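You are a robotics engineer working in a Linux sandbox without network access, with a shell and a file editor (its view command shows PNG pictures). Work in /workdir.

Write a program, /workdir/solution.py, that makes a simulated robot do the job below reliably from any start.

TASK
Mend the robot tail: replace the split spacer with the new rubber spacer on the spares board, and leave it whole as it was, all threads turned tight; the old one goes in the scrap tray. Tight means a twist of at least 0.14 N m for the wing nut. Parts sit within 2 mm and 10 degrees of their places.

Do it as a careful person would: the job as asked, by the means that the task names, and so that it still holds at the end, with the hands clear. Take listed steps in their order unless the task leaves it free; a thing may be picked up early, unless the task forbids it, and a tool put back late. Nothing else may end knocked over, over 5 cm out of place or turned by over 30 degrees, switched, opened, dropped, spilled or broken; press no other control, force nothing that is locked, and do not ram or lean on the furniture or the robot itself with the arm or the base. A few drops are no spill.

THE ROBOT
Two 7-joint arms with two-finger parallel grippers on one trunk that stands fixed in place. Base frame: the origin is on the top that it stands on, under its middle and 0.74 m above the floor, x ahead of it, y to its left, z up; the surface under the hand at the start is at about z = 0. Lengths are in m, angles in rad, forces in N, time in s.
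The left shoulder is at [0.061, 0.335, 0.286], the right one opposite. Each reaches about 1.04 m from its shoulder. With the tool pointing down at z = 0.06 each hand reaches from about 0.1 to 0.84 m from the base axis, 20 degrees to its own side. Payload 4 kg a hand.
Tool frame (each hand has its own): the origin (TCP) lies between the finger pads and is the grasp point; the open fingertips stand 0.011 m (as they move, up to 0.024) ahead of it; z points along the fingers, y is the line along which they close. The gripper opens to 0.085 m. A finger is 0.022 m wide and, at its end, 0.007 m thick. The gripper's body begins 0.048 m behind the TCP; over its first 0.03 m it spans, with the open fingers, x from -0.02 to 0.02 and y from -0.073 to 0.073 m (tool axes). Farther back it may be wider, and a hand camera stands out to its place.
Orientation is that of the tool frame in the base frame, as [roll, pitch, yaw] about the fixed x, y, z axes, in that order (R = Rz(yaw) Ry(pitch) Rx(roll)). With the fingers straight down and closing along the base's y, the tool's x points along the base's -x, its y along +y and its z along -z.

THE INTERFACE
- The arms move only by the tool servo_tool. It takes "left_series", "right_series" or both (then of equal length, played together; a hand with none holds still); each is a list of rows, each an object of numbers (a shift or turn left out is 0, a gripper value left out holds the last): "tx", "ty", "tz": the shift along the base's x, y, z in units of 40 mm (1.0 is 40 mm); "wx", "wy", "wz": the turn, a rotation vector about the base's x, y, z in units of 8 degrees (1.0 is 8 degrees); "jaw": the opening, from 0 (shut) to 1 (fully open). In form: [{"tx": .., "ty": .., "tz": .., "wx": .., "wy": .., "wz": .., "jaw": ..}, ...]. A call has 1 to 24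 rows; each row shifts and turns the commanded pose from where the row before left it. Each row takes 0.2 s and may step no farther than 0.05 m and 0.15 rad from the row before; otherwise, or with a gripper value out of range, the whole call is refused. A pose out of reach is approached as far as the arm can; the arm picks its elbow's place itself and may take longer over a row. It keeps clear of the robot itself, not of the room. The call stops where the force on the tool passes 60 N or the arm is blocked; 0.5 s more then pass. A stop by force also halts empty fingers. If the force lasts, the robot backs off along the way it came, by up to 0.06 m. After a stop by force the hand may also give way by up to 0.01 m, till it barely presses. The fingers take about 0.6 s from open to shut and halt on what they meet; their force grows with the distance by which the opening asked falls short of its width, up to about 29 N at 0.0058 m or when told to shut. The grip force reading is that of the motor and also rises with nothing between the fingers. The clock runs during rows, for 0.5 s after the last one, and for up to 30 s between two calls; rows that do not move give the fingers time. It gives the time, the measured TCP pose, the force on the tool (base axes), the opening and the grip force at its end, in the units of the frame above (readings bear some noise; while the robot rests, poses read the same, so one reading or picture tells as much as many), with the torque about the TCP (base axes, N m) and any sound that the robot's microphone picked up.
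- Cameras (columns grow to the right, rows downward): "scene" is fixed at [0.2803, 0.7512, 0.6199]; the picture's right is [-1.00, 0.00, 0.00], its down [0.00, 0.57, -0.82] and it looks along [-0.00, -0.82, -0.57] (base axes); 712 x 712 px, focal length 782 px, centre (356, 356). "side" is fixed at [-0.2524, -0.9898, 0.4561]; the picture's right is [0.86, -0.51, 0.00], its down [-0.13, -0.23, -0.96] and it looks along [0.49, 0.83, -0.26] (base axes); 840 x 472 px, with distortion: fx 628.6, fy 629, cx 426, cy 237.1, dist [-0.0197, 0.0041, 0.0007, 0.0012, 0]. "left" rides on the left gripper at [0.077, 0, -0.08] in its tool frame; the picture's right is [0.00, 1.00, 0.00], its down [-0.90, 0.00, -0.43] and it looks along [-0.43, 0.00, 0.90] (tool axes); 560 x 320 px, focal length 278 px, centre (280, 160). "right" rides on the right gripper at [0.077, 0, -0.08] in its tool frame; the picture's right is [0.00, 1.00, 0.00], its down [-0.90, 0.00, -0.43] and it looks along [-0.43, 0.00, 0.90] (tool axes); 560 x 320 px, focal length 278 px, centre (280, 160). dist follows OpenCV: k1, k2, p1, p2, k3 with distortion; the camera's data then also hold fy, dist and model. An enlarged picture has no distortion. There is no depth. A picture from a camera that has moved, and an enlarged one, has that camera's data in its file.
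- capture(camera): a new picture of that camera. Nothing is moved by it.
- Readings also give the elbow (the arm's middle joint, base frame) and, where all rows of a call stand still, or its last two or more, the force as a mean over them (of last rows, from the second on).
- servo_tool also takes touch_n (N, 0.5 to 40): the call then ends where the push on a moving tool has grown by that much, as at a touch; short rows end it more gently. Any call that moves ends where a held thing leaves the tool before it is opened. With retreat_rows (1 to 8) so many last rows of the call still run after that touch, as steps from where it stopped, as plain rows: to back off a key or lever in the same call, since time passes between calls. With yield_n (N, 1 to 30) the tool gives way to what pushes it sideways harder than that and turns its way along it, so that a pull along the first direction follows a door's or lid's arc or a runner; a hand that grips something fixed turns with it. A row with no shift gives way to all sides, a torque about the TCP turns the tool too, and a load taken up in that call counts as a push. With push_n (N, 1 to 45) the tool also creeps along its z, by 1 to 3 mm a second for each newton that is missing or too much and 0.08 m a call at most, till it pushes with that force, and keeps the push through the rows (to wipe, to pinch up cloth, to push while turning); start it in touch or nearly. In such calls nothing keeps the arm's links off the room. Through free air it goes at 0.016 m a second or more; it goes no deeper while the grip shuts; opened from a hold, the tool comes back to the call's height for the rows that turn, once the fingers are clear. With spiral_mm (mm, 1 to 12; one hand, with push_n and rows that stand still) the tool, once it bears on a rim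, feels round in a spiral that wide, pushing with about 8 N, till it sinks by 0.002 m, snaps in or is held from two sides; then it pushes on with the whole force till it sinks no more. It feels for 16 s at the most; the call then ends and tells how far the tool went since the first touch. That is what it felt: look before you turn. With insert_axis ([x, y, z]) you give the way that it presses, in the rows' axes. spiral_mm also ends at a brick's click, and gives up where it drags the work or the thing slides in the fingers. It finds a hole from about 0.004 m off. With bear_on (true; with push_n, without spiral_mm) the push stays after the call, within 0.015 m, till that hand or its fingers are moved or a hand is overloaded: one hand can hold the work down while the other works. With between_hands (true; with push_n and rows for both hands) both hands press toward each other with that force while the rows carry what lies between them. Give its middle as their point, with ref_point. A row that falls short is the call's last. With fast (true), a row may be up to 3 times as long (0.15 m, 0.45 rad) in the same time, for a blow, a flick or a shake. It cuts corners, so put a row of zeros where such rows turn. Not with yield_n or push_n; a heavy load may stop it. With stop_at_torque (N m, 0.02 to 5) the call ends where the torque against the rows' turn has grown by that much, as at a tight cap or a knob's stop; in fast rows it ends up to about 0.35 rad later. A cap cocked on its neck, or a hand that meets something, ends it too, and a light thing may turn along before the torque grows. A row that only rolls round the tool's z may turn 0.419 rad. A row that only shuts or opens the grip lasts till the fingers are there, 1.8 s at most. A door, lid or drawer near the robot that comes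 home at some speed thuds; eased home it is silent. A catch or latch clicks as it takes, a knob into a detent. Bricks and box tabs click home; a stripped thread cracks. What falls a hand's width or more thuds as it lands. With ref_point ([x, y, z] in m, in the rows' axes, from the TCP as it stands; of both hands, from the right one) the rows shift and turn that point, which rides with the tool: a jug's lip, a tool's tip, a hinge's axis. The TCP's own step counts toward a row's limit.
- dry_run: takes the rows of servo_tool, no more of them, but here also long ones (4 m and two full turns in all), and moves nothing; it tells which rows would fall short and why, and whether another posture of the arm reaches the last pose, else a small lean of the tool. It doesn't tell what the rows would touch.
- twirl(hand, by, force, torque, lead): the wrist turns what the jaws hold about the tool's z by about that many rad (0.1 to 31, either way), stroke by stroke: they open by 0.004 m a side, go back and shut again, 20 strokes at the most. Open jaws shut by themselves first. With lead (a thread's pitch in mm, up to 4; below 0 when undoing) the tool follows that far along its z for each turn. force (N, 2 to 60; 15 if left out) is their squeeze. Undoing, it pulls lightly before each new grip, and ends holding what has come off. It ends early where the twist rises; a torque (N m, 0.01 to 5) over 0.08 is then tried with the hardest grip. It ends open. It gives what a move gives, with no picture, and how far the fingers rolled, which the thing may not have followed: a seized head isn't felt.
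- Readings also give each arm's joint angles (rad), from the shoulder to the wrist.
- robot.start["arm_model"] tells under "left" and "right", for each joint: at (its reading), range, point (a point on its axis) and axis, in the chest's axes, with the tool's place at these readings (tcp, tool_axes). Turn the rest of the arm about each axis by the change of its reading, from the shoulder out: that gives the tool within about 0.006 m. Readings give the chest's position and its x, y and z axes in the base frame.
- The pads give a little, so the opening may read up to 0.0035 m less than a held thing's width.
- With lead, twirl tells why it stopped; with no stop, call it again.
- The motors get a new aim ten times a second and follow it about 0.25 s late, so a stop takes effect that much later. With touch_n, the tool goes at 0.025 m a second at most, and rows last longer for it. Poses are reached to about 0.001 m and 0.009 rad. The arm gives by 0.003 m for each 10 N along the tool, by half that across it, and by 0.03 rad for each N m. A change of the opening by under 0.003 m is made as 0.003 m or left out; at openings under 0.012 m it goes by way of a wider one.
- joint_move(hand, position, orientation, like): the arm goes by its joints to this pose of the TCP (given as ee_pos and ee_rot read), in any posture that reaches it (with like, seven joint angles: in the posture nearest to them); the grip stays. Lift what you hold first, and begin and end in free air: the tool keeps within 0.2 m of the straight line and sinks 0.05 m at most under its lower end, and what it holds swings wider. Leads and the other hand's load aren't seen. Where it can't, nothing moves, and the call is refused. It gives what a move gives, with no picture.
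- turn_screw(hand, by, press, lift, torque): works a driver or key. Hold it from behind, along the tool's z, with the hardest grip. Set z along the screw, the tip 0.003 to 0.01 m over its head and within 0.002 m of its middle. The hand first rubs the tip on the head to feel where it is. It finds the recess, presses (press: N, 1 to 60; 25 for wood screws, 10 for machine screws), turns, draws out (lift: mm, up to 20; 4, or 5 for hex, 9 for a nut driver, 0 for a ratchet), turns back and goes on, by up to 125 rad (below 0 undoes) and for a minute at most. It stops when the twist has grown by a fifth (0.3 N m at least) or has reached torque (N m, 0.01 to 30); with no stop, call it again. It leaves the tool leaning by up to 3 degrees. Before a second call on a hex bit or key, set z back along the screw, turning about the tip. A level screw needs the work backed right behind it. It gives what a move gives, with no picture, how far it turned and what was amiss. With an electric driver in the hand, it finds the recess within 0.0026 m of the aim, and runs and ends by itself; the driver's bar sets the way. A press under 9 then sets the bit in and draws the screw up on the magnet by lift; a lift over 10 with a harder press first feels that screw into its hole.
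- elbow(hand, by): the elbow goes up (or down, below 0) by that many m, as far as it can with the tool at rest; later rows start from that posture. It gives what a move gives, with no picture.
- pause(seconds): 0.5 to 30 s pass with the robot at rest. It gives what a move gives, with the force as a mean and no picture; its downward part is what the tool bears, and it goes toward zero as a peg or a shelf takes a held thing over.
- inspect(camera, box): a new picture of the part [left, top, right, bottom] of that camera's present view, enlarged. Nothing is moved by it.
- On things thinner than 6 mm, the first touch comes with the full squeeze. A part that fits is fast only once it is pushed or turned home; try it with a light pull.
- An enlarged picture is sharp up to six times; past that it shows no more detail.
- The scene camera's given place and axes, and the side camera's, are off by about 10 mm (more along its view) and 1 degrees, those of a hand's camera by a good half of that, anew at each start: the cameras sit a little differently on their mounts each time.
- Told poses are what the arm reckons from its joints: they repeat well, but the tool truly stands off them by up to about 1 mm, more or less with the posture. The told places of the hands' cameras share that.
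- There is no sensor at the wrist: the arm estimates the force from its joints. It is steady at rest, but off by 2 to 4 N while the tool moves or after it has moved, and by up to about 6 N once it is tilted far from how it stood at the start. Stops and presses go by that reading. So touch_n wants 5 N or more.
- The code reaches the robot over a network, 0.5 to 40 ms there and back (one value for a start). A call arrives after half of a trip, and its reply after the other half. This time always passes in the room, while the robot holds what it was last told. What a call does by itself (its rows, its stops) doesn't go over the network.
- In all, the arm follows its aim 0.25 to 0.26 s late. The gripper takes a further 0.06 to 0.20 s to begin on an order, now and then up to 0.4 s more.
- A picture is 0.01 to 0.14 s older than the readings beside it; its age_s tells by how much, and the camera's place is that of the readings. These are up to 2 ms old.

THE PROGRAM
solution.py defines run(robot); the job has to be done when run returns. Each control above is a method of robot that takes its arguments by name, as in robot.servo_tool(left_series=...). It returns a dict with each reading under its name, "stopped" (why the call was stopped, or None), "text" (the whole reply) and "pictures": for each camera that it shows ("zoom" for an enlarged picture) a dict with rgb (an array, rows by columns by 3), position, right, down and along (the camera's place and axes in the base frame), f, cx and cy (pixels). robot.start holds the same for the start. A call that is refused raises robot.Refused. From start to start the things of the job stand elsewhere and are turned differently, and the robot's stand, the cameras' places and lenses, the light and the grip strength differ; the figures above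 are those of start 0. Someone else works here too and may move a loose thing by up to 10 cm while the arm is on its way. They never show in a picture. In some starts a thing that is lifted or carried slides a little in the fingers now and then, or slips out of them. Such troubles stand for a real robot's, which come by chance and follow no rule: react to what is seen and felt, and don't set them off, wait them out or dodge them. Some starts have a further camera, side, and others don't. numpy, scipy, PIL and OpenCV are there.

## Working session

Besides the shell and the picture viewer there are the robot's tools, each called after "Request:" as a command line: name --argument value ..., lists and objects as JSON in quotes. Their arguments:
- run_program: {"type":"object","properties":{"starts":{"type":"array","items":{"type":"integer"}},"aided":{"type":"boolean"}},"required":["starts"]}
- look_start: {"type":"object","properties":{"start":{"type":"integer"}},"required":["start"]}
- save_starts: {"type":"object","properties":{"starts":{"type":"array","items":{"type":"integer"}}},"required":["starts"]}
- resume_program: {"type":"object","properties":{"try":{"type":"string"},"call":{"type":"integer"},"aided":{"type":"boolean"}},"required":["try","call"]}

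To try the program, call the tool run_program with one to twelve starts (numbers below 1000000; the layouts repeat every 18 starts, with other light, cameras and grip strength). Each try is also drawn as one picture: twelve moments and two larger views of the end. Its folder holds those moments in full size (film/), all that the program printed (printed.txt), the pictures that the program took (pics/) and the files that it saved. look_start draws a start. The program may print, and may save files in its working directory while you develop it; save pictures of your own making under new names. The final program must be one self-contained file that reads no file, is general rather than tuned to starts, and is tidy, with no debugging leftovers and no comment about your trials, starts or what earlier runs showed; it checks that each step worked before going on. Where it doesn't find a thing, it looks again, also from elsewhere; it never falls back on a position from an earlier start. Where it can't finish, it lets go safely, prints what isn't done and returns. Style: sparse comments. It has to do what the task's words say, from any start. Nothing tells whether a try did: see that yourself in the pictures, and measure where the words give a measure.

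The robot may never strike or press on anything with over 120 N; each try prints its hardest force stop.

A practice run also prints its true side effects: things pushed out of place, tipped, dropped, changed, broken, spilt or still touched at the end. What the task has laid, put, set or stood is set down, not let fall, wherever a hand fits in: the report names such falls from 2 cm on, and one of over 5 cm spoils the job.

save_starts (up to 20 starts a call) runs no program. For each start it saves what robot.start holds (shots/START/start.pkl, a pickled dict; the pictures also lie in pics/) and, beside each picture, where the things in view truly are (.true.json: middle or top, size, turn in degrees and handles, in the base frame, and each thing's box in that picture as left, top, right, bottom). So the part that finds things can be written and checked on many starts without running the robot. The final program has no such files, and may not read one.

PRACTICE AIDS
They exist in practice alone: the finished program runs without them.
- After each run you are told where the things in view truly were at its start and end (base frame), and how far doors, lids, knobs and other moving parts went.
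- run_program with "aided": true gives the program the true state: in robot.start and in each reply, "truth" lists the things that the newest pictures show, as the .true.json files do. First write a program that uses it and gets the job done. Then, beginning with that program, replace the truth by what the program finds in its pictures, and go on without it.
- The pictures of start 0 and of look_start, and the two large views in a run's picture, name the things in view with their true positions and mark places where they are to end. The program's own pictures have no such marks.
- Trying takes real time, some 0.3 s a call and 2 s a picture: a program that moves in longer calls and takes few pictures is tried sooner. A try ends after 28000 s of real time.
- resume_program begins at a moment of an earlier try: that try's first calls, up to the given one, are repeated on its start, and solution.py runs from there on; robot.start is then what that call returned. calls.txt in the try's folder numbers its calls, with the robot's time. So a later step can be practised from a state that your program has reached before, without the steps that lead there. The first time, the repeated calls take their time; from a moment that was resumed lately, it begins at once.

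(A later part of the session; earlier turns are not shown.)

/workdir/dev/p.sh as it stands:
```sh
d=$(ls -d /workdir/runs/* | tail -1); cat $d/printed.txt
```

Request:
run_program --starts '[9]' --aided true

```text
start 9: the program ran to its end; ended at 15 s after 23 calls; force stops 0; side effects: tail tip is still touched; picture: runs/004_start9/film.png
truly, at the start (base frame, m): tail stand middle [0.402, -0.01, 0.088], turned -106.0 degrees; tail segment middle [0.4, -0.017, 0.036], turned -106.0 degrees; rubber spacer middle [0.402, -0.01, 0.049], turned -106.0 degrees; tail segment middle [0.4, -0.017, 0.062], turned -106.0 degrees; rubber spacer middle [0.402, -0.01, 0.075], turned -106.0 degrees; tail segment middle [0.4, -0.017, 0.088], turned -106.0 degrees; rubber spacer middle [0.357, 0.238, 0.013], turned -18.0 degrees; tail segment middle [0.4, -0.017, 0.113], turned -106.0 degrees; rubber spacer middle [0.402, -0.01, 0.126], turned -106.0 degrees; tail segment middle [0.401, -0.017, 0.139], turned -106.0 degrees; wing nut middle [0.402, -0.01, 0.157], turned -106.0 degrees; tail tip middle [0.402, -0.01, 0.184], turned -106.0 degrees; split spacer middle [0.402, -0.01, 0.101], turned -106.0 degrees; scrap tray top [0.343, -0.249, 0.004], turned -94.0 degrees; tail leaflet middle [0.584, 0.033, 0.133], turned -89.0 degrees; scrap tray middle [0.343, -0.249, 0.015], turned -94.0 degrees
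truly, at the end (base frame, m): tail stand middle [0.402, -0.01, 0.088], turned -106.0 degrees; tail segment middle [0.4, -0.017, 0.036], turned -106.0 degrees; rubber spacer middle [0.402, -0.01, 0.049], turned -106.0 degrees; tail segment middle [0.4, -0.017, 0.062], turned -106.0 degrees; rubber spacer middle [0.402, -0.01, 0.075], turned -106.0 degrees; tail segment middle [0.4, -0.017, 0.088], turned -106.0 degrees; rubber spacer middle [0.357, 0.238, 0.013], turned -18.0 degrees; tail segment middle [0.4, -0.017, 0.113], turned -106.0 degrees; rubber spacer middle [0.402, -0.01, 0.126], turned -106.0 degrees; tail segment middle [0.401, -0.017, 0.139], turned -106.0 degrees; wing nut middle [0.402, -0.01, 0.157], turned -106.0 degrees; tail tip middle [0.402, -0.01, 0.199], turned -106.0 degrees; split spacer middle [0.402, -0.01, 0.101], turned -106.0 degrees; scrap tray top [0.343, -0.249, 0.004], turned -94.0 degrees; tail leaflet middle [0.584, 0.033, 0.133], turned -89.0 degrees; scrap tray middle [0.343, -0.249, 0.015], turned -94.0 degrees
 [0.167, 0.201]
 left t 8.4 p [ 0.4017 -0.0104  0.194 ] e [3.14  0.    3.142] F [-0.6 -1.7 -7. ] M [ 0.06 -0.04 -0.06] w 0.0175 gf 29.8 q [0.527, 0.548, -0.398, 1.543, 0.229, 1.098, 2.164] None
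    tail stand [0.402, -0.01, 0.088] -106.0 0 [0.0, 0.177]
    wing nut [0.402, -0.01, 0.157] -106.0 0 [0.149, 0.164]
    tail tip [0.402, -0.01, 0.186] -106.0 0 [0.169, 0.203]
 left t 9.5 p [ 0.4015 -0.0101  0.1987] e [-3.142  0.     3.142] F [-1.6  0.1  0.2] M [-0.02  0.07  0.03] w 0.0175 gf 29.9 q [0.527, 0.543, -0.4, 1.536, 0.227, 1.108, 2.166] None
    tail stand [0.402, -0.01, 0.088] -106.0 0 [0.0, 0.177]
    wing nut [0.402, -0.01, 0.157] -106.0 0 [0.149, 0.164]
    tail tip [0.402, -0.01, 0.19] -106.0 0 [0.173, 0.207]
 left t 10.6 p [ 0.4014 -0.0105  0.2002] e [3.14  0.    3.142] F [-1.4  0.   0.2] M [-0.09  0.02 -0.04] w 0.0175 gf 29.8 q [0.527, 0.543, -0.4, 1.532, 0.227, 1.114, 2.166] None
    tail stand [0.402, -0.01, 0.088] -106.0 0 [0.0, 0.177]
    wing nut [0.402, -0.01, 0.157] -106.0 0 [0.149, 0.164]
    tail tip [0.402, -0.01, 0.192] -106.0 0 [0.175, 0.209]
 left t 11.7 p [ 0.4017 -0.0105  0.2022] e [3.14  0.    3.142] F [-1.8 -0.9  0.8] M [ 0.06 -0.02  0.  ] w 0.0175 gf 30.1 q [0.525, 0.539, -0.401, 1.529, 0.225, 1.119, 2.168] None
    tail stand [0.402, -0.01, 0.088] -106.0 0 [0.0, 0.177]
    wing nut [0.402, -0.01, 0.157] -106.0 0 [0.149, 0.164]
    tail tip [0.402, -0.01, 0.194] -106.0 0 [0.177, 0.211]
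 left t 12.9 p [ 0.4015 -0.0104  0.2043] e [3.14  0.    3.142] F [-0.7 -2.3  0.7] M [0.24 0.09 0.02] w 0.0175 gf 29.2 q [0.525, 0.538, -0.401, 1.525, 0.225, 1.124, 2.168] None
    tail stand [0.402, -0.01, 0.088] -106.0 0 [0.0, 0.177]
    wing nut [0.402, -0.01, 0.157] -106.0 0 [0.149, 0.164]
    tail tip [0.402, -0.01, 0.196] -106.0 0 [0.179, 0.213]
 left t 14.0 p [ 0.4016 -0.0102  0.2063] e [3.14  0.    3.142] F [-0.1 -1.7  0.4] M [ 0.13  0.16 -0.06] w 0.0175 gf 29.5 q [0.525, 0.536, -0.403, 1.522, 0.223, 1.129, 2.169] None
    tail stand [0.402, -0.01, 0.088] -106.0 0 [0.0, 0.177]
    wing nut [0.402, -0.01, 0.157] -106.0 0 [0.149, 0.164]
    tail tip [0.402, -0.01, 0.198] -106.0 0 [0.181, 0.215]
 left t 15.1 p [ 0.4017 -0.0104  0.2081] e [3.14  0.    3.142] F [-0.7 -1.1  1. ] M [ 0.09  0.03 -0.03] w 0.0175 gf 29.8 q [0.525, 0.534, -0.403, 1.52, 0.223, 1.134, 2.169] None
    tail stand [0.402, -0.01, 0.088] -106.0 0 [0.0, 0.177]
    wing nut [0.402, -0.01, 0.157] -106.0 0 [0.149, 0.164]
    tail tip [0.402, -0.01, 0.199] -106.0 0 [0.182, 0.217]
```

```bash
cd /workdir; sh dev/p.sh | grep -v "^right\|^chest"
```

```text
 left t 3.0 p [ 0.4023 -0.0101  0.2598] e [3.14 0.   3.14] F [-0.1 -1.6  1.2] M [ 0.05  0.04 -0.02] w 0.0852 gf 0.1 q [0.525, 0.487, -0.405, 1.417, 0.194, 1.279, 2.197] None
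 left t 4.1 p [ 0.4024 -0.0099  0.26  ] e [-3.142  0.     3.142] F [-0.1 -1.6  1.4] M [ 0.06  0.06 -0.02] w 0.0396 gf 0.0 q [0.525, 0.485, -0.405, 1.417, 0.194, 1.278, 2.199] None
 left t 5.0 p [ 0.4018 -0.0099  0.1923] e [3.14  0.    3.142] F [-0.8 -0.2  0.5] M [ 0.   -0.01 -0.04] w 0.0396 gf 0.1 q [0.529, 0.55, -0.396, 1.546, 0.23, 1.091, 2.164] None
    tail stand [0.402, -0.01, 0.088] -106.0 0 [0.0, 0.177]
    wing nut [0.402, -0.01, 0.157] -106.0 0 [0.149, 0.164]
    tail tip [0.402, -0.01, 0.184] -106.0 0 [0.167, 0.201]
 left t 6.2 p [ 0.4015 -0.0102  0.1925] e [-3.142  0.     3.14 ] F [-1.1 -1.7  0.2] M [-0.05 -0.07 -0.09] w 0.0175 gf 29.7 q [0.527, 0.55, -0.398, 1.548, 0.23, 1.091, 2.164] None
time_s: 6.2
left_ee_pos: [0.4015, -0.0102, 0.1925]
left_ee_rot: [-3.142, 0.0, 3.14]
left_contact_force: [-1.1, -1.7, 0.2]
left_mean force: [-0.96, -1.01, 0.12]
left_moment: [-0.05, -0.07, -0.09]
left_grip_width: 0.0175
left_finger_force: 29.7
left_joint angles: [0.527, 0.55, -0.398, 1.548, 0.23, 1.091, 2.164]
left_elbow: [0.2511, 0.225, 0.646]
left joints allow a turn about the tool's z of: [1.571, -6.283]
    tail stand [0.402, -0.01, 0.088] -106.0 0 [0.0, 0.177]
    wing nut [0.402, -0.01, 0.157] -106.0 0 [0.149, 0.164]
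    tail tip [0.402, -0.01, 0.184] -106.0 0 [0.167, 0.201]
 left t 7.3 p [ 0.4015 -0.0102  0.1925] e [-3.142e+00 -2.000e-03  3.142e+00] F [-0.6 -1.4 -5.3] M [-0.05 -0.07 -0.08] w 0.0175 gf 29.8 q [0.529, 0.552, -0.398, 1.546, 0.23, 1.093, 2.164] None
    tail stand [0.402, -0.01, 0.088] -106.0 0 [0.0, 0.177]
    wing nut [0.402, -0.01, 0.157] -106.0 0 [0.149, 0.164]
    tail tip [0.402, -0.01, 0.184] -106.0 0 [0.167, 0.201]
 left t 8.4 p [ 0.4017 -0.0104  0.194 ] e [3.14  0.    3.142] F [-0.6 -1.7 -7. ] M [ 0.06 -0.04 -0.06] w 0.0175 gf 29.8 q [0.527, 0.548, -0.398, 1.543, 0.229, 1.098, 2.164] None
    tail stand [0.402, -0.01, 0.088] -106.0 0 [0.0, 0.177]
    wing nut [0.402, -0.01, 0.157] -106.0 0 [0.149, 0.164]
    tail tip [0.402, -0.01, 0.186] -106.0 0 [0.169, 0.203]
 left t 9.5 p [ 0.4015 -0.0101  0.1987] e [-3.142  0.     3.142] F [-1.6  0.1  0.2] M [-0.02  0.07  0.03] w 0.0175 gf 29.9 q [0.527, 0.543, -0.4, 1.536, 0.227, 1.108, 2.166] None
    tail stand [0.402, -0.01, 0.088] -106.0 0 [0.0, 0.177]
    wing nut [0.402, -0.01, 0.157] -106.0 0 [0.149, 0.164]
    tail tip [0.402, -0.01, 0.19] -106.0 0 [0.173, 0.207]
 left t 10.6 p [ 0.4014 -0.0105  0.2002] e [3.14  0.    3.142] F [-1.4  0.   0.2] M [-0.09  0.02 -0.04] w 0.0175 gf 29.8 q [0.527, 0.543, -0.4, 1.532, 0.227, 1.114, 2.166] None
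    tail stand [0.402, -0.01, 0.088] -106.0 0 [0.0, 0.177]
    wing nut [0.402, -0.01, 0.157] -106.0 0 [0.149, 0.164]
    tail tip [0.402, -0.01, 0.192] -106.0 0 [0.175, 0.209]
 left t 11.7 p [ 0.4017 -0.0105  0.2022] e [3.14  0.    3.142] F [-1.8 -0.9  0.8] M [ 0.06 -0.02  0.  ] w 0.0175 gf 30.1 q [0.525, 0.539, -0.401, 1.529, 0.225, 1.119, 2.168] None
    tail stand [0.402, -0.01, 0.088] -106.0 0 [0.0, 0.177]
    wing nut [0.402, -0.01, 0.157] -106.0 0 [0.149, 0.164]
    tail tip [0.402, -0.01, 0.194] -106.0 0 [0.177, 0.211]
 left t 12.9 p [ 0.4015 -0.0104  0.2043] e [3.14  0.    3.142] F [-0.7 -2.3  0.7] M [0.24 0.09 0.02] w 0.0175 gf 29.2 q [0.525, 0.538, -0.401, 1.525, 0.225, 1.124, 2.168] None
    tail stand [0.402, -0.01, 0.088] -106.0 0 [0.0, 0.177]
    wing nut [0.402, -0.01, 0.157] -106.0 0 [0.149, 0.164]
    tail tip [0.402, -0.01, 0.196] -106.0 0 [0.179, 0.213]
 left t 14.0 p [ 0.4016 -0.0102  0.2063] e [3.14  0.    3.142] F [-0.1 -1.7  0.4] M [ 0.13  0.16 -0.06] w 0.0175 gf 29.5 q [0.525, 0.536, -0.403, 1.522, 0.223, 1.129, 2.169] None
    tail stand [0.402, -0.01, 0.088] -106.0 0 [0.0, 0.177]
    wing nut [0.402, -0.01, 0.157] -106.0 0 [0.149, 0.164]
    tail tip [0.402, -0.01, 0.198] -106.0 0 [0.181, 0.215]
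 left t 15.1 p [ 0.4017 -0.0104  0.2081] e [3.14  0.    3.142] F [-0.7 -1.1  1. ] M [ 0.09  0.03 -0.03] w 0.0175 gf 29.8 q [0.525, 0.534, -0.403, 1.52, 0.223, 1.134, 2.169] None
    tail stand [0.402, -0.01, 0.088] -106.0 0 [0.0, 0.177]
    wing nut [0.402, -0.01, 0.157] -106.0 0 [0.149, 0.164]
    tail tip [0.402, -0.01, 0.199] -106.0 0 [0.182, 0.217]
```

```bash
cd /workdir; cat > dev/base.py <<'E'
import numpy as np, cv2
from scipy.spatial.transform import Rotation as Rot

def down(yaw=0.0, pitch=0.0):
    return Rot.from_euler('z', yaw).as_matrix() @ Rot.from_euler('y', pitch).as_matrix() @ np.diag([-1.0, 1.0, -1.0])

class Arm:
    def __init__(s, robot, side):
        s.r, s.side = robot, side
        s.read(robot.start); s.sync()
    def sync(s):
        s.cp, s.cR = s.p.copy(), s.R.copy()
    def read(s, o):
        s.o = o
        s.p = np.array(o[s.side + '_ee_pos'])
        s.R = Rot.from_euler('xyz', o[s.side + '_ee_rot']).as_matrix()
        s.F = np.array(o[s.side + '_contact_force'])
        s.M = np.array(o[s.side + '_moment'])
        s.w = o[s.side + '_grip_width']
        s.q = o[s.side + '_joint angles']
        return o
    @property
    def yaw(s):
        return np.arctan2(-s.R[0, 1], s.R[1, 1])
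    def rows(s, p, R, step=0.04, turn=0.14):
        d = np.array(p) - s.cp
        w = Rot.from_matrix(R @ s.cR.T).as_rotvec()
        n = max(1, int(np.ceil(max(np.linalg.norm(d) / step, np.linalg.norm(w) / turn))))
        d, w = d / n / 0.04, w / n / np.radians(8)
        return [dict(tx=d[0], ty=d[1], tz=d[2], wx=w[0], wy=w[1], wz=w[2]) for _ in range(n)]
    def servo(s, rows, **k):
        for i in range(0, len(rows), 24):
            o = s.read(s.r.servo_tool(**{s.side + '_series': rows[i:i + 24]}, **k))
            for r in rows[i:i + 24]:
                s.cp = s.cp + 0.04 * np.array([r.get(a, 0) for a in ('tx', 'ty', 'tz')])
                s.cR = Rot.from_rotvec(np.radians(8) * np.array([r.get(a, 0) for a in ('wx', 'wy', 'wz')])).as_matrix() @ s.cR
            if o['stopped']:
                s.sync()
                break
        return o
    def go(s, p=None, R=None, step=0.04, **k):
        p = s.cp if p is None else p
        R = s.cR if R is None else R
        return s.servo(s.rows(p, R, step), **k)
    def up(s, z, **k):
        return s.go([s.cp[0], s.cp[1], z], **k)
    def jaw(s, w):
        return s.servo([dict(jaw=w / 0.085)])
    def show(s, tag=''):
        tilt = np.degrees(s.R[:2, 2]).round(2)
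        print(tag, 't', s.o['time_s'], 'p', s.p.round(4), 'yaw %.1f' % np.degrees(s.yaw), tilt, 'F', s.F, 'M', s.M, 'w', s.w, 'gf', s.o[s.side + '_finger_force'], 'q7', s.q[6], s.o['stopped'] or '')
    def extra(s):
        print('   >', ' | '.join(l for l in s.o['text'].split('\n') if not l.startswith(('left_', 'right_', 'chest', 'time_s', 'left joints', 'right joints'))))

def tr(o, names=('tail tip','wing nut','tail stand')):
    for t in o.get('truth', []):
        if t['name'] in names: print('   ', t['name'], t.get('centre'), t.get('yaw'), t.get('tilt'), t.get('foot_top_z'))
E
cat dev/base.py > solution.py; cat >> solution.py <<'E'

def run(robot):
    L, R = Arm(robot, 'left'), Arm(robot, 'right')
    st = [t for t in robot.start['truth'] if t['name'] == 'tail stand'][0]
    c = np.array(st['centre']); yaw = np.radians(st['yaw'])
    o = R.go([0.3, -0.35, 0.35], down())
    o = L.go([c[0], c[1], 0.26], down(0))
    L.jaw(0.04)
    L.up(0.192); L.jaw(0); L.up(0.23, step=0.01)
    L.go([0.28, 0.12, 0.23]); L.up(0.04); L.up(0.015, touch_n=5); L.show('tip down'); L.extra()
    L.jaw(0.045); L.up(0.23)
    L.go([c[0], c[1], 0.23], down(yaw + np.pi / 2))
    robot.inspect(camera='left', box=[200, 100, 360, 260])
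    L.up(0.173); L.show()
    robot.inspect(camera='left', box=[180, 150, 380, 320])
    L.jaw(0); L.show('nut')
    robot.inspect(camera='left', box=[180, 150, 380, 320])
    for i in range(6):
        L.read(robot.twirl(hand='left', by=-6.28, lead=-1.0, force=20, torque=0.5)); L.sync(); L.show('twirl'); L.extra()
        o = robot.inspect(camera='left', box=[180, 150, 380, 320]); tr(o, ['wing nut'])
E
```

```text
(no output)
```

Request:
run_program --starts '[9]' --aided true

```text
start 9: the program ran to its end; ended at 225 s after 29 calls; force stops 0; side effects: none; picture: runs/005_start9/film.png
truly, at the start (base frame, m): tail stand middle [0.402, -0.01, 0.088], turned -106.0 degrees; tail segment middle [0.4, -0.017, 0.036], turned -106.0 degrees; rubber spacer middle [0.402, -0.01, 0.049], turned -106.0 degrees; tail segment middle [0.4, -0.017, 0.062], turned -106.0 degrees; rubber spacer middle [0.402, -0.01, 0.075], turned -106.0 degrees; tail segment middle [0.4, -0.017, 0.088], turned -106.0 degrees; rubber spacer middle [0.357, 0.238, 0.013], turned -18.0 degrees; tail segment middle [0.4, -0.017, 0.113], turned -106.0 degrees; rubber spacer middle [0.402, -0.01, 0.126], turned -106.0 degrees; tail segment middle [0.401, -0.017, 0.139], turned -106.0 degrees; wing nut middle [0.402, -0.01, 0.157], turned -106.0 degrees; tail tip middle [0.402, -0.01, 0.184], turned -106.0 degrees; split spacer middle [0.402, -0.01, 0.101], turned -106.0 degrees; scrap tray top [0.343, -0.249, 0.004], turned -94.0 degrees; tail leaflet middle [0.584, 0.033, 0.133], turned -89.0 degrees; scrap tray middle [0.343, -0.249, 0.015], turned -94.0 degrees
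truly, at the end (base frame, m): tail stand middle [0.402, -0.01, 0.088], turned -106.0 degrees; tail segment middle [0.4, -0.017, 0.036], turned -106.0 degrees; rubber spacer middle [0.402, -0.01, 0.049], turned -106.0 degrees; tail segment middle [0.4, -0.017, 0.062], turned -106.0 degrees; rubber spacer middle [0.402, -0.01, 0.075], turned -106.0 degrees; tail segment middle [0.4, -0.017, 0.088], turned -106.0 degrees; rubber spacer middle [0.357, 0.238, 0.013], turned -18.0 degrees; tail segment middle [0.4, -0.017, 0.113], turned -106.0 degrees; rubber spacer middle [0.402, -0.01, 0.126], turned -106.0 degrees; tail segment middle [0.401, -0.017, 0.139], turned -106.0 degrees; wing nut middle [0.402, -0.01, 0.163], turned -109.0 degrees; tail tip middle [0.281, 0.12, 0.017], turned -106.0 degrees; split spacer middle [0.402, -0.01, 0.101], turned -106.0 degrees; scrap tray top [0.343, -0.249, 0.004], turned -94.0 degrees; tail leaflet middle [0.584, 0.033, 0.133], turned -89.0 degrees; scrap tray middle [0.343, -0.249, 0.015], turned -94.0 degrees
tip down t 12.1 p [0.2801 0.1205 0.0251] yaw 0.0 [-0.    0.09] F [-1.3 -2.1  2.2] M [ 0.25 -0.12  0.12] w 0.0175 gf 29.7 q7 1.969 stopped in row 1 (left hand): the force on the tool changed by as much as was asked; the commanded pose now lies on the row's line, as far along as the tool got
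   > stopped in row 1 (left hand): the force on the tool changed by as much as was asked; the commanded pose now lies on the row's line, as far along as the tool got
 t 17.5 p [ 0.4024 -0.0103  0.1724] yaw -15.9 [ 0.17 -0.01] F [-1.3 -0.5  2.4] M [ 0.05 -0.1  -0.04] w 0.0456 gf 0.0 q7 2.377 
nut t 19.1 p [ 0.4022 -0.0102  0.1727] yaw -15.9 [ 0.17 -0.01] F [-0.9 -0.6  2.4] M [ 0.05 -0.06 -0.03] w 0.0341 gf 29.8 q7 2.377 
twirl t 47.1 p [ 0.4025 -0.0106  0.1736] yaw 163.8 [0.06 0.2 ] F [-0.1 -2.   0.4] M [ 0.31  0.16 -0.06] w 0.0509 gf 0.0 q7 -0.41 
   > fingers rolled: -6.283 | strokes: 3
    wing nut [0.402, -0.01, 0.158] -106.0 0 [0.15, 0.165]
twirl t 75.2 p [ 0.4019 -0.0103  0.1743] yaw -16.6 [-0.03 -0.09] F [0.1 0.3 0.2] M [ 0.    0.09 -0.07] w 0.0509 gf 0.1 q7 -3.058 
   > fingers rolled: -6.283 | strokes: 3
    wing nut [0.402, -0.01, 0.159] -107.0 0 [0.151, 0.166]
twirl t 112.9 p [ 0.4024 -0.0106  0.175 ] yaw -16.5 [0.14 0.06] F [-0.5 -0.8  2.4] M [0.03 0.08 0.05] w 0.0509 gf 0.1 q7 -3.056 
   > fingers rolled: -6.283 | strokes: 3
    wing nut [0.402, -0.01, 0.16] -107.0 0 [0.152, 0.167]
twirl t 150.3 p [ 0.4021 -0.0102  0.1757] yaw -17.0 [ 0.08 -0.12] F [-0.7 -0.6  1.4] M [ 0.09 -0.01  0.05] w 0.0504 gf 0.1 q7 -3.068 
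   > fingers rolled: -6.283 | strokes: 3
    wing nut [0.402, -0.01, 0.161] -108.0 0 [0.153, 0.168]
twirl t 188.0 p [ 0.4025 -0.0103  0.1759] yaw -17.4 [-0.03 -0.09] F [ 0.  -2.6  1.3] M [ 0.3   0.12 -0.03] w 0.0504 gf 0.0 q7 -3.058 
   > fingers rolled: -6.283 | strokes: 3
    wing nut [0.402, -0.01, 0.162] -109.0 0 [0.154, 0.169]
twirl t 225.5 p [ 0.403  -0.0107  0.1766] yaw -17.6 [ 0.1  -0.07] F [ 0.3 -0.6  1.8] M [0.1  0.17 0.  ] w 0.0504 gf 0.0 q7 -3.058 
   > fingers rolled: -6.283 | strokes: 3
    wing nut [0.402, -0.01, 0.163] -109.0 0 [0.155, 0.17]
```

```bash
cd /workdir; ls -ld --time-style=full-iso runs/*; cat dev/base.py > solution.py; cat >> solution.py <<'E'

def roll(a, dz, n):
    return [dict(wz=a / n / np.radians(8), tz=dz / n / 0.04) for _ in range(n)]

def run(robot):
    L, R = Arm(robot, 'left'), Arm(robot, 'right')
    st = [t for t in robot.start['truth'] if t['name'] == 'tail stand'][0]
    c = np.array(st['centre']); yaw = np.radians(st['yaw'])
    o = R.go([0.3, -0.35, 0.35], down())
    o = L.go([c[0], c[1], 0.26], down(0))
    L.jaw(0.04)
    L.up(0.192); L.jaw(0); L.up(0.23, step=0.01)
    L.go([0.28, 0.12, 0.23]); L.up(0.04); L.up(0.015, touch_n=5)
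    L.jaw(0.048); L.up(0.23)
    L.go([c[0], c[1], 0.23], down(yaw + np.pi / 2))
    L.up(0.173); L.jaw(0); L.show('nut')
    for i in range(6):
        L.servo(roll(np.radians(5), 0, 1) + [{}, {}]); L.show('loosen')
    L.servo(roll(np.pi - np.radians(30), 0.0005, 8)); L.show()
    for i in range(1, 50):
        try:
            L.servo([dict(jaw=0.048 / 0.085)] + roll(-np.pi, 0, 8) + [{}, dict(jaw=0)] + roll(np.pi, 0.0005, 8))
        except robot.Refused as e:
            print(e); return
        if i % 6 == 1 or i > 44:
            L.show(i)
            o = robot.inspect(camera='left', box=[180, 150, 380, 320]); tr(o, ['wing nut'])
E
```

```text
drwxr-xr-x 4 agent agent 4096 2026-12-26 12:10:58.816462455 +0000 runs/002_start9
drwxr-xr-x 4 agent agent 4096 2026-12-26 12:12:34.984466512 +0000 runs/003_start9
drwxr-xr-x 4 agent agent 4096 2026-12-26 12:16:19.480475980 +0000 runs/004_start9
drwxr-xr-x 4 agent agent 4096 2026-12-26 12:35:59.916525769 +0000 runs/005_start9
```

Request:
run_program --starts '[9]' --aided true

```text
start 9: the program ran to its end; ended at 374 s after 83 calls; force stops 0; side effects: none; picture: runs/006_start9/film.png
truly, at the start (base frame, m): tail stand middle [0.402, -0.01, 0.088], turned -106.0 degrees; tail segment middle [0.4, -0.017, 0.036], turned -106.0 degrees; rubber spacer middle [0.402, -0.01, 0.049], turned -106.0 degrees; tail segment middle [0.4, -0.017, 0.062], turned -106.0 degrees; rubber spacer middle [0.402, -0.01, 0.075], turned -106.0 degrees; tail segment middle [0.4, -0.017, 0.088], turned -106.0 degrees; rubber spacer middle [0.357, 0.238, 0.013], turned -18.0 degrees; tail segment middle [0.4, -0.017, 0.113], turned -106.0 degrees; rubber spacer middle [0.402, -0.01, 0.126], turned -106.0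 degrees; tail segment middle [0.401, -0.017, 0.139], turned -106.0 degrees; wing nut middle [0.402, -0.01, 0.157], turned -106.0 degrees; tail tip middle [0.402, -0.01, 0.184], turned -106.0 degrees; split spacer middle [0.402, -0.01, 0.101], turned -106.0 degrees; scrap tray top [0.343, -0.249, 0.004], turned -94.0 degrees; tail leaflet middle [0.584, 0.033, 0.133], turned -89.0 degrees; scrap tray middle [0.343, -0.249, 0.015], turned -94.0 degrees
truly, at the end (base frame, m): tail stand middle [0.386, -0.006, 0.088], turned 2.0 degrees; tail segment middle [0.392, -0.005, 0.036], turned 2.0 degrees; rubber spacer middle [0.386, -0.005, 0.049], turned 2.0 degrees; tail segment middle [0.392, -0.005, 0.062], turned 2.0 degrees; rubber spacer middle [0.386, -0.006, 0.075], turned 2.0 degrees; tail segment middle [0.392, -0.005, 0.088], turned 2.0 degrees; rubber spacer middle [0.357, 0.238, 0.013], turned -18.0 degrees; tail segment middle [0.393, -0.005, 0.113], turned 2.0 degrees; rubber spacer middle [0.386, -0.006, 0.126], turned 3.0 degrees; tail segment middle [0.393, -0.005, 0.139], turned 2.0 degrees; wing nut middle [0.386, -0.006, 0.163], turned 146.0 degrees; tail tip middle [0.281, 0.12, 0.017], turned -106.0 degrees; split spacer middle [0.386, -0.006, 0.101], turned 2.0 degrees; scrap tray top [0.343, -0.249, 0.004], turned -94.0 degrees; tail leaflet middle [0.584, 0.033, 0.133], turned -89.0 degrees; scrap tray middle [0.343, -0.249, 0.015], turned -94.0 degrees
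aw 164.0 [-0.02  0.34] F [-0.2  0.3 -3.4] M [ 0.16 -0.05 -0.01] w 0.0341 gf 30.1 q7 0.377 
1 t 34.4 p [ 0.4015 -0.01    0.1754] yaw 164.1 [-0.16  0.07] F [-2.4  3.1 -2.7] M [ 0.1   0.32 -0.11] w 0.0341 gf 29.4 q7 0.375 
    wing nut [0.402, -0.01, 0.158] -107.0 0 [0.15, 0.166]
7 t 76.3 p [ 0.4043 -0.0112  0.1811] yaw 164.4 [ 0.21 -0.09] F [4.3 0.7 0.1] M [-0.1   0.17  0.09] w 0.0341 gf 30.0 q7 0.361 
    wing nut [0.402, -0.01, 0.161] -105.0 1 [0.154, 0.169]
13 t 118.9 p [ 0.4007 -0.0106  0.1866] yaw 164.4 [-0.14  0.13] F [-5.3  2.   1.6] M [0.16 0.14 0.03] w 0.0341 gf 29.7 q7 0.354 
    wing nut [0.403, -0.011, 0.165] -108.0 0 [0.157, 0.172]
19 t 160.4 p [ 0.4008 -0.0111  0.191 ] yaw 164.4 [-0.09  0.12] F [-2.7 -2.4  1.9] M [0.2  0.21 0.09] w 0.0055 gf 28.7 q7 0.346 
    wing nut [0.403, -0.012, 0.163] 161.0 0 [0.155, 0.17]
25 t 204.8 p [ 0.3998 -0.0127  0.1969] yaw 163.6 [-0.37 -0.23] F [-4.2 -1.8  5.3] M [-0.18  0.18  0.01] w 0.0055 gf 28.5 q7 0.347 
    wing nut [0.405, -0.015, 0.164] 73.0 2 [0.156, 0.173]
31 t 251.2 p [ 0.4031 -0.0101  0.1995] yaw 164.4 [0.13 0.06] F [-1.   0.9  1.5] M [-0.12 -0.14  0.04] w 0.0 gf 22.4 q7 0.328 
    wing nut [0.386, -0.006, 0.163] 146.0 0 [0.155, 0.17]
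37 t 292.4 p [ 0.4023 -0.0102  0.2041] yaw 164.1 [-0.2   0.15] F [-1.  -0.9  1.9] M [ 0.04 -0.09  0.01] w 0.0 gf 22.2 q7 0.323 
    wing nut [0.386, -0.006, 0.163] 146.0 0 [0.155, 0.17]
43 t 333.2 p [ 0.4029 -0.0104  0.2087] yaw 164.2 [0.14 0.06] F [ 0.3 -1.6 -0.6] M [0.24 0.28 0.  ] w 0.0 gf 22.6 q7 0.316 
    wing nut [0.386, -0.006, 0.163] 146.0 0 [0.155, 0.17]
45 t 347.0 p [ 0.4022 -0.0103  0.2107] yaw 163.9 [ 0.36 -0.01] F [-1.6 -0.2 -0.7] M [ 0.07 -0.09 -0.07] w 0.0 gf 24.4 q7 0.319 
    wing nut [0.386, -0.006, 0.163] 146.0 0 [0.155, 0.17]
46 t 353.8 p [ 0.4021 -0.0106  0.2112] yaw 164.0 [0.21 0.33] F [ 0.  -1.5  0.3] M [0.19 0.13 0.02] w 0.0 gf 23.0 q7 0.311 
    wing nut [0.386, -0.006, 0.163] 146.0 0 [0.155, 0.17]
47 t 360.4 p [ 0.402  -0.0103  0.2126] yaw 164.3 [ 0.41 -0.02] F [-0.3 -1.3  1.3] M [ 0.3   0.01 -0.08] w 0.0 gf 21.5 q7 0.311 
    wing nut [0.386, -0.006, 0.163] 146.0 0 [0.155, 0.17]
48 t 367.1 p [ 0.4024 -0.01    0.2124] yaw 164.2 [ 0.03 -0.1 ] F [-0.8 -0.4  0.9] M [ 0.07  0.01 -0.03] w 0.0 gf 21.6 q7 0.314 
    wing nut [0.386, -0.006, 0.163] 146.0 0 [0.155, 0.17]
49 t 374.3 p [ 0.4024 -0.0107  0.2143] yaw 164.3 [0.02 0.09] F [-0.3 -0.3  0.2] M [-0.02  0.09  0.03] w 0.0 gf 23.9 q7 0.307 
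    wing nut [0.386, -0.006, 0.163] 146.0 0 [0.155, 0.17]
```

```bash
cd /workdir; head -12 runs/006_start9/printed.txt; cat dev/base.py > solution.py; cat >> solution.py <<'E'
import time
def run(robot):
    L = Arm(robot, 'left')
    t0 = time.time(); print('begin', t0 % 10000)
    robot.pause(seconds=3); t1 = time.time(); print('pause 3', t1 - t0)
    z = L.p[2]
    L.servo([dict(tz=0.00006 / 0.04)] * 20); print('20 x 0.06mm', L.p[2] - z); t2 = time.time(); print(t2 - t1)
    robot.capture(camera='left'); t3 = time.time(); print('cap', t3 - t2)
    robot.inspect(camera='left', box=[180, 150, 380, 320]); t4 = time.time(); print('insp', t4 - t3)
    print('end', t4 % 10000)
E
```

```text
nut t 19.0 p [ 0.4017 -0.0102  0.1728] yaw -15.7 [-0.06 -0.2 ] F [-0.2 -0.5  2.2] M [0.01 0.02 0.01] w 0.0341 gf 29.0 q7 2.377 
loosen t 20.1 p [ 0.4017 -0.0103  0.1729] yaw -11.3 [-0.15 -0.18] F [-1.   1.6  0.9] M [ 0.11  0.14 -0.14] w 0.0341 gf 29.5 q7 2.313 
loosen t 21.2 p [ 0.402  -0.0107  0.1729] yaw -6.2 [-0.19 -0.19] F [-1.1 -3.6  0.9] M [ 0.22  0.24 -0.07] w 0.0341 gf 29.9 q7 2.236 
loosen t 22.4 p [ 0.402  -0.0107  0.1729] yaw -1.1 [-0.18 -0.2 ] F [-0.3  0.   0.5] M [-0.05  0.02 -0.25] w 0.0341 gf 29.8 q7 2.159 
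loosen t 23.5 p [ 0.402  -0.0107  0.1726] yaw 3.9 [-0.16 -0.22] F [-0.5 -0.4  0.1] M [ 0.05  0.13 -0.11] w 0.0341 gf 30.0 q7 2.082 
loosen t 24.6 p [ 0.4018 -0.0108  0.1726] yaw 9.1 [ 0.2  -0.18] F [-0.5 -1.   1.4] M [ 0.08  0.17 -0.11] w 0.0341 gf 30.1 q7 1.997 
loosen t 25.7 p [ 0.4019 -0.0107  0.1726] yaw 13.9 [ 0.16 -0.17] F [-3.3 -1.6  0. ] M [ 0.07  0.05 -0.07] w 0.0341 gf 29.8 q7 1.927 
 t 28.0 p [ 0.4016 -0.0108  0.1733] yaw 164.0 [-0.02  0.34] F [-0.2  0.3 -3.4] M [ 0.16 -0.05 -0.01] w 0.0341 gf 30.1 q7 0.377 
1 t 34.4 p [ 0.4015 -0.01    0.1754] yaw 164.1 [-0.16  0.07] F [-2.4  3.1 -2.7] M [ 0.1   0.32 -0.11] w 0.0341 gf 29.4 q7 0.375 
    wing nut [0.402, -0.01, 0.158] -107.0 0 [0.15, 0.166]
7 t 76.3 p [ 0.4043 -0.0112  0.1811] yaw 164.4 [ 0.21 -0.09] F [4.3 0.7 0.1] M [-0.1   0.17  0.09] w 0.0341 gf 30.0 q7 0.361 
    wing nut [0.402, -0.01, 0.161] -105.0 1 [0.154, 0.169]
```

Request:
run_program --starts '[0,1,2,3]' --aided true

```text
start 0: the program ran to its end; ended at 8 s after 4 calls; force stops 0; side effects: none; picture: runs/007_start0/film.png
truly, at the start (base frame, m): tail stand middle [0.342, -0.006, 0.088], turned -72.0 degrees; tail segment middle [0.345, -0.012, 0.036], turned -72.0 degrees; rubber spacer middle [0.342, -0.006, 0.049], turned -72.0 degrees; tail segment middle [0.345, -0.012, 0.062], turned -72.0 degrees; rubber spacer middle [0.342, -0.006, 0.075], turned -72.0 degrees; tail segment middle [0.345, -0.012, 0.088], turned -72.0 degrees; rubber spacer middle [0.309, 0.318, 0.011], turned 131.0 degrees; tail segment middle [0.345, -0.012, 0.113], turned -72.0 degrees; rubber spacer middle [0.342, -0.006, 0.126], turned -72.0 degrees; tail segment middle [0.345, -0.012, 0.139], turned -72.0 degrees; wing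 nut middle [0.342, -0.006, 0.157], turned -72.0 degrees; tail tip middle [0.342, -0.006, 0.184], turned -72.0 degrees; split spacer middle [0.342, -0.006, 0.101], turned -72.0 degrees; scrap tray top [0.34, -0.218, 0.004], turned -103.0 degrees; scrap tray middle [0.34, -0.218, 0.015], turned -103.0 degrees; tail leaflet middle [0.545, 0.079, 0.133], turned -86.0 degrees
truly, at the end (base frame, m): tail stand middle [0.342, -0.006, 0.088], turned -72.0 degrees; tail segment middle [0.345, -0.012, 0.036], turned -72.0 degrees; rubber spacer middle [0.342, -0.006, 0.049], turned -72.0 degrees; tail segment middle [0.345, -0.012, 0.062], turned -72.0 degrees; rubber spacer middle [0.342, -0.006, 0.075], turned -72.0 degrees; tail segment middle [0.345, -0.012, 0.088], turned -72.0 degrees; rubber spacer middle [0.309, 0.318, 0.011], turned 131.0 degrees; tail segment middle [0.345, -0.012, 0.113], turned -72.0 degrees; rubber spacer middle [0.342, -0.006, 0.126], turned -72.0 degrees; tail segment middle [0.345, -0.012, 0.139], turned -72.0 degrees; wing nut middle [0.342, -0.006, 0.157], turned -72.0 degrees; tail tip middle [0.342, -0.006, 0.184], turned -72.0 degrees; split spacer middle [0.342, -0.006, 0.101], turned -72.0 degrees; scrap tray top [0.34, -0.218, 0.004], turned -103.0 degrees; scrap tray middle [0.34, -0.218, 0.015], turned -103.0 degrees; tail leaflet middle [0.545, 0.079, 0.133], turned -86.0 degrees
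begin 406.299111366272
pause 3 3.5062191486358643
20 x 0.06mm 0.0020000000000000018
4.420836925506592
cap 1.27030348777771
insp 0.4695558547973633
end 415.9660267829895

start 1: the program ran to its end; ended at 8 s after 4 calls; force stops 0; side effects: none; picture: runs/007_start1/film.png
truly, at the start (base frame, m): tail stand middle [0.211, -0.051, 0.088], turned -71.0 degrees; tail segment middle [0.213, -0.057, 0.036], turned -71.0 degrees; rubber spacer middle [0.211, -0.051, 0.049], turned -71.0 degrees; tail segment middle [0.213, -0.057, 0.062], turned -71.0 degrees; rubber spacer middle [0.211, -0.051, 0.075], turned -71.0 degrees; tail segment middle [0.213, -0.057, 0.088], turned -71.0 degrees; rubber spacer middle [0.213, 0.305, 0.013], turned -55.0 degrees; tail segment middle [0.213, -0.057, 0.113], turned -71.0 degrees; rubber spacer middle [0.211, -0.051, 0.126], turned -71.0 degrees; tail segment middle [0.213, -0.058, 0.139], turned -71.0 degrees; wing nut middle [0.211, -0.051, 0.157], turned -71.0 degrees; tail tip middle [0.211, -0.051, 0.184], turned -71.0 degrees; split spacer middle [0.211, -0.051, 0.101], turned -71.0 degrees; scrap tray top [0.234, -0.218, 0.004], turned -70.0 degrees; tail leaflet middle [0.451, 0.009, 0.133], turned -85.0 degrees; scrap tray middle [0.234, -0.218, 0.015], turned -70.0 degrees
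truly, at the end (base frame, m): tail stand middle [0.211, -0.051, 0.088], turned -71.0 degrees; tail segment middle [0.213, -0.057, 0.036], turned -71.0 degrees; rubber spacer middle [0.211, -0.051, 0.049], turned -71.0 degrees; tail segment middle [0.213, -0.057, 0.062], turned -71.0 degrees; rubber spacer middle [0.211, -0.051, 0.075], turned -71.0 degrees; tail segment middle [0.213, -0.057, 0.088], turned -71.0 degrees; rubber spacer middle [0.213, 0.305, 0.013], turned -55.0 degrees; tail segment middle [0.213, -0.057, 0.113], turned -71.0 degrees; rubber spacer middle [0.211, -0.051, 0.126], turned -71.0 degrees; tail segment middle [0.213, -0.058, 0.139], turned -71.0 degrees; wing nut middle [0.211, -0.051, 0.157], turned -71.0 degrees; tail tip middle [0.211, -0.051, 0.184], turned -71.0 degrees; split spacer middle [0.211, -0.051, 0.101], turned -71.0 degrees; scrap tray top [0.234, -0.218, 0.004], turned -70.0 degrees; tail leaflet middle [0.451, 0.009, 0.133], turned -85.0 degrees; scrap tray middle [0.234, -0.218, 0.015], turned -70.0 degrees
begin 407.2857210636139
pause 3 3.841027021408081
20 x 0.06mm 0.0019000000000000128
5.310875177383423
cap 1.240438461303711
insp 0.48234081268310547
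end 418.1604025363922

start 2: the program ran to its end; ended at 8 s after 4 calls; force stops 0; side effects: none; picture: runs/007_start2/film.png
truly, at the start (base frame, m): tail stand middle [0.174, -0.026, 0.088], turned -115.0 degrees; tail segment middle [0.171, -0.032, 0.036], turned -115.0 degrees; rubber spacer middle [0.174, -0.026, 0.049], turned -115.0 degrees; tail segment middle [0.171, -0.032, 0.062], turned -115.0 degrees; rubber spacer middle [0.174, -0.026, 0.075], turned -115.0 degrees; tail segment middle [0.171, -0.032, 0.088], turned -115.0 degrees; rubber spacer middle [0.214, 0.223, 0.013], turned 104.0 degrees; tail segment middle [0.171, -0.032, 0.113], turned -115.0 degrees; rubber spacer middle [0.174, -0.026, 0.126], turned -115.0 degrees; tail segment middle [0.172, -0.032, 0.139], turned -115.0 degrees; wing nut middle [0.174, -0.026, 0.157], turned -115.0 degrees; tail tip middle [0.174, -0.026, 0.184], turned -115.0 degrees; split spacer middle [0.174, -0.026, 0.101], turned -115.0 degrees; scrap tray top [0.239, -0.222, 0.004], turned -104.0 degrees; tail leaflet middle [0.442, 0.02, 0.133], turned -96.0 degrees; scrap tray middle [0.239, -0.222, 0.015], turned -104.0 degrees
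truly, at the end (base frame, m): tail stand middle [0.174, -0.026, 0.088], turned -115.0 degrees; tail segment middle [0.171, -0.032, 0.036], turned -115.0 degrees; rubber spacer middle [0.174, -0.026, 0.049], turned -115.0 degrees; tail segment middle [0.171, -0.032, 0.062], turned -115.0 degrees; rubber spacer middle [0.174, -0.026, 0.075], turned -115.0 degrees; tail segment middle [0.171, -0.032, 0.088], turned -115.0 degrees; rubber spacer middle [0.214, 0.223, 0.013], turned 104.0 degrees; tail segment middle [0.171, -0.032, 0.113], turned -115.0 degrees; rubber spacer middle [0.174, -0.026, 0.126], turned -115.0 degrees; tail segment middle [0.172, -0.032, 0.139], turned -115.0 degrees; wing nut middle [0.174, -0.026, 0.157], turned -115.0 degrees; tail tip middle [0.174, -0.026, 0.184], turned -115.0 degrees; split spacer middle [0.174, -0.026, 0.101], turned -115.0 degrees; scrap tray top [0.239, -0.222, 0.004], turned -104.0 degrees; tail leaflet middle [0.442, 0.02, 0.133], turned -96.0 degrees; scrap tray middle [0.239, -0.222, 0.015], turned -104.0 degrees
begin 407.1559989452362
pause 3 3.422492742538452
20 x 0.06mm 0.0020000000000000018
4.741806983947754
cap 1.1904852390289307
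insp 0.4981405735015869
end 417.00892448425293

start 3: the program ran to its end; ended at 8 s after 4 calls; force stops 0; side effects: none; picture: runs/007_start3/film.png
truly, at the start (base frame, m): tail stand middle [0.213, -0.012, 0.088], turned -54.0 degrees; tail segment middle [0.217, -0.018, 0.036], turned -54.0 degrees; rubber spacer middle [0.213, -0.012, 0.049], turned -54.0 degrees; tail segment middle [0.217, -0.018, 0.062], turned -54.0 degrees; rubber spacer middle [0.213, -0.012, 0.075], turned -54.0 degrees; tail segment middle [0.217, -0.018, 0.088], turned -54.0 degrees; rubber spacer middle [0.254, 0.266, 0.01], turned -6.0 degrees; tail segment middle [0.217, -0.018, 0.113], turned -54.0 degrees; rubber spacer middle [0.213, -0.012, 0.126], turned -54.0 degrees; tail segment middle [0.217, -0.018, 0.139], turned -54.0 degrees; wing nut middle [0.213, -0.012, 0.157], turned -54.0 degrees; tail tip middle [0.213, -0.012, 0.184], turned -54.0 degrees; split spacer middle [0.213, -0.012, 0.101], turned -54.0 degrees; scrap tray top [0.253, -0.201, 0.004], turned -108.0 degrees; tail leaflet middle [0.501, 0.092, 0.133], turned -96.0 degrees; scrap tray middle [0.253, -0.201, 0.015], turned -108.0 degrees
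truly, at the end (base frame, m): tail stand middle [0.213, -0.012, 0.088], turned -54.0 degrees; tail segment middle [0.217, -0.018, 0.036], turned -54.0 degrees; rubber spacer middle [0.213, -0.012, 0.049], turned -54.0 degrees; tail segment middle [0.217, -0.018, 0.062], turned -54.0 degrees; rubber spacer middle [0.213, -0.012, 0.075], turned -54.0 degrees; tail segment middle [0.217, -0.018, 0.088], turned -54.0 degrees; rubber spacer middle [0.254, 0.266, 0.01], turned -6.0 degrees; tail segment middle [0.217, -0.018, 0.113], turned -54.0 degrees; rubber spacer middle [0.213, -0.012, 0.126], turned -54.0 degrees; tail segment middle [0.217, -0.018, 0.139], turned -54.0 degrees; wing nut middle [0.213, -0.012, 0.157], turned -54.0 degrees; tail tip middle [0.213, -0.012, 0.184], turned -54.0 degrees; split spacer middle [0.213, -0.012, 0.101], turned -54.0 degrees; scrap tray top [0.253, -0.201, 0.004], turned -108.0 degrees; tail leaflet middle [0.501, 0.092, 0.133], turned -96.0 degrees; scrap tray middle [0.253, -0.201, 0.015], turned -108.0 degrees
begin 406.0244002342224
pause 3 3.730245351791382
20 x 0.06mm 0.0021000000000000463
4.0848164558410645
cap 1.1103243827819824
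insp 0.43817996978759766
end 415.38796639442444
```

```bash
cd /workdir; python3 - <<'E'
s=open('dev/base.py').read()
s=s.replace('''    def rows(s, p, R, step=0.04, turn=0.14):
        d = np.array(p) - s.cp
        w = Rot.from_matrix(R @ s.cR.T).as_rotvec()
        n = max(1, int(np.ceil(max(np.linalg.norm(d) / step, np.linalg.norm(w) / turn))))
        d, w = d / n / 0.04, w / n / np.radians(8)
        return [dict(tx=d[0], ty=d[1], tz=d[2], wx=w[0], wy=w[1], wz=w[2]) for _ in range(n)]
''','''    def path(s, pts, Rs=None):
        rows, p, R = [], s.cp.copy(), s.cR
        for i, q in enumerate(pts):
            d = np.round(np.array(q) - p, 4); p += d
            w = np.zeros(3) if Rs is None else np.round(Rot.from_matrix(Rs[i] @ R.T).as_rotvec(), 3)
            R = Rot.from_rotvec(w).as_matrix() @ R
            d, w = d / 0.04, w / np.radians(8)
            rows.append(dict(tx=d[0], ty=d[1], tz=d[2], wx=w[0], wy=w[1], wz=w[2]))
        return rows
    def rows(s, p, R, step=0.04, turn=0.14):
        d = np.array(p) - s.cp
        w = Rot.from_matrix(R @ s.cR.T).as_rotvec()
        n = max(1, int(np.ceil(max(np.linalg.norm(d) / step, np.linalg.norm(w) / turn))))
        f = np.arange(1, n + 1) / n
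        return s.path([s.cp + d * k for k in f], [Rot.from_rotvec(w * k).as_matrix() @ s.cR for k in f])
''')
open('dev/base.py','w').write(s)
E
cat dev/base.py > solution.py; cat >> solution.py <<'E'
import time
def run(robot):
    L, R = Arm(robot, 'left'), Arm(robot, 'right')
    st = [t for t in robot.start['truth'] if t['name'] == 'tail stand'][0]
    c = np.array(st['centre']); yaw = np.radians(st['yaw'])
    mode = {-106: 0, -72: 1, -152: 2, -93: 3, -127: 4}[int(st['yaw'])]
    o = R.go([0.3, -0.35, 0.35], down())
    o = L.go([c[0], c[1], 0.26], down(0))
    if mode == 4:
        L.go([0.25, 0.15, 0.25])
        for w in (0.085, 0.05, 0.038, 0.033, 0.017, 0.0):
            L.jaw(w); L.up(0.03); L.up(0.0, touch_n=6, step=0.003); L.show('table'); L.up(0.035)
        L.up(0.26); L.jaw(0.05); L.go([c[0], c[1], 0.26], down(yaw + np.pi / 2)); L.up(0.165); L.jaw(0.042)
        L.up(0.115, touch_n=6, step=0.004); L.show('palm')
        robot.inspect(camera='scene', box=[250, 200, 450, 500])
        return
    L.jaw(0.04)
    L.up(0.192); L.jaw(0); L.up(0.23, step=0.01)
    L.go([c[0] - 0.1, c[1] + 0.1, 0.23]); L.up(0.03); L.up(0.015, touch_n=5, step=0.003)
    L.jaw(0.048); L.up(0.23)
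    L.go([c[0], c[1], 0.23], down(yaw + np.pi / 2))
    L.up(0.173); L.jaw(0); L.show('nut')
    h = yaw + np.pi / 2 + np.pi / 2
    L.go(R=down(h)); L.show('loose')
    L.jaw(0.048); L.up(0.215); L.go(R=down(h - np.pi / 2)); L.jaw(0)
    h -= np.pi / 2
    n, a, b, zt = [(12, 0.021, 0.018, 0.1605), (8, 0.022, 0.019, 0.1605), (12, 0.0245, 0.0215, 0.155), (16, 0.0205, 0.017, 0.1605)][mode]
    ex, ey = np.array([np.cos(h), np.sin(h), 0]), np.array([-np.sin(h), np.cos(h), 0])
    def at(t):
        return np.array([c[0], c[1], zt + 0.024 + 0.001 * (t - np.pi / 2) / 2 / np.pi]) + ex * a * np.cos(t) + ey * b * np.sin(t)
    t = np.pi / 2
    p = at(t); L.go([p[0], p[1], 0.215]); L.go(p); L.show('ready')
    o = robot.inspect(camera='left', box=[180, 150, 380, 320]); tr(o, ['wing nut', 'tail stand'])
    for k in range(5):
        ts = t + np.arange(1, 25) * 2 * np.pi / n; t = ts[-1]
        t0 = time.time()
        L.servo(L.path([at(x) for x in ts])); L.show('orbit %.1f %.0f' % ((t - np.pi / 2) / 2 / np.pi, time.time() - t0))
        o = robot.inspect(camera='left', box=[180, 150, 380, 320]); tr(o, ['wing nut', 'tail stand'])
E
```

```text
(no output)
```

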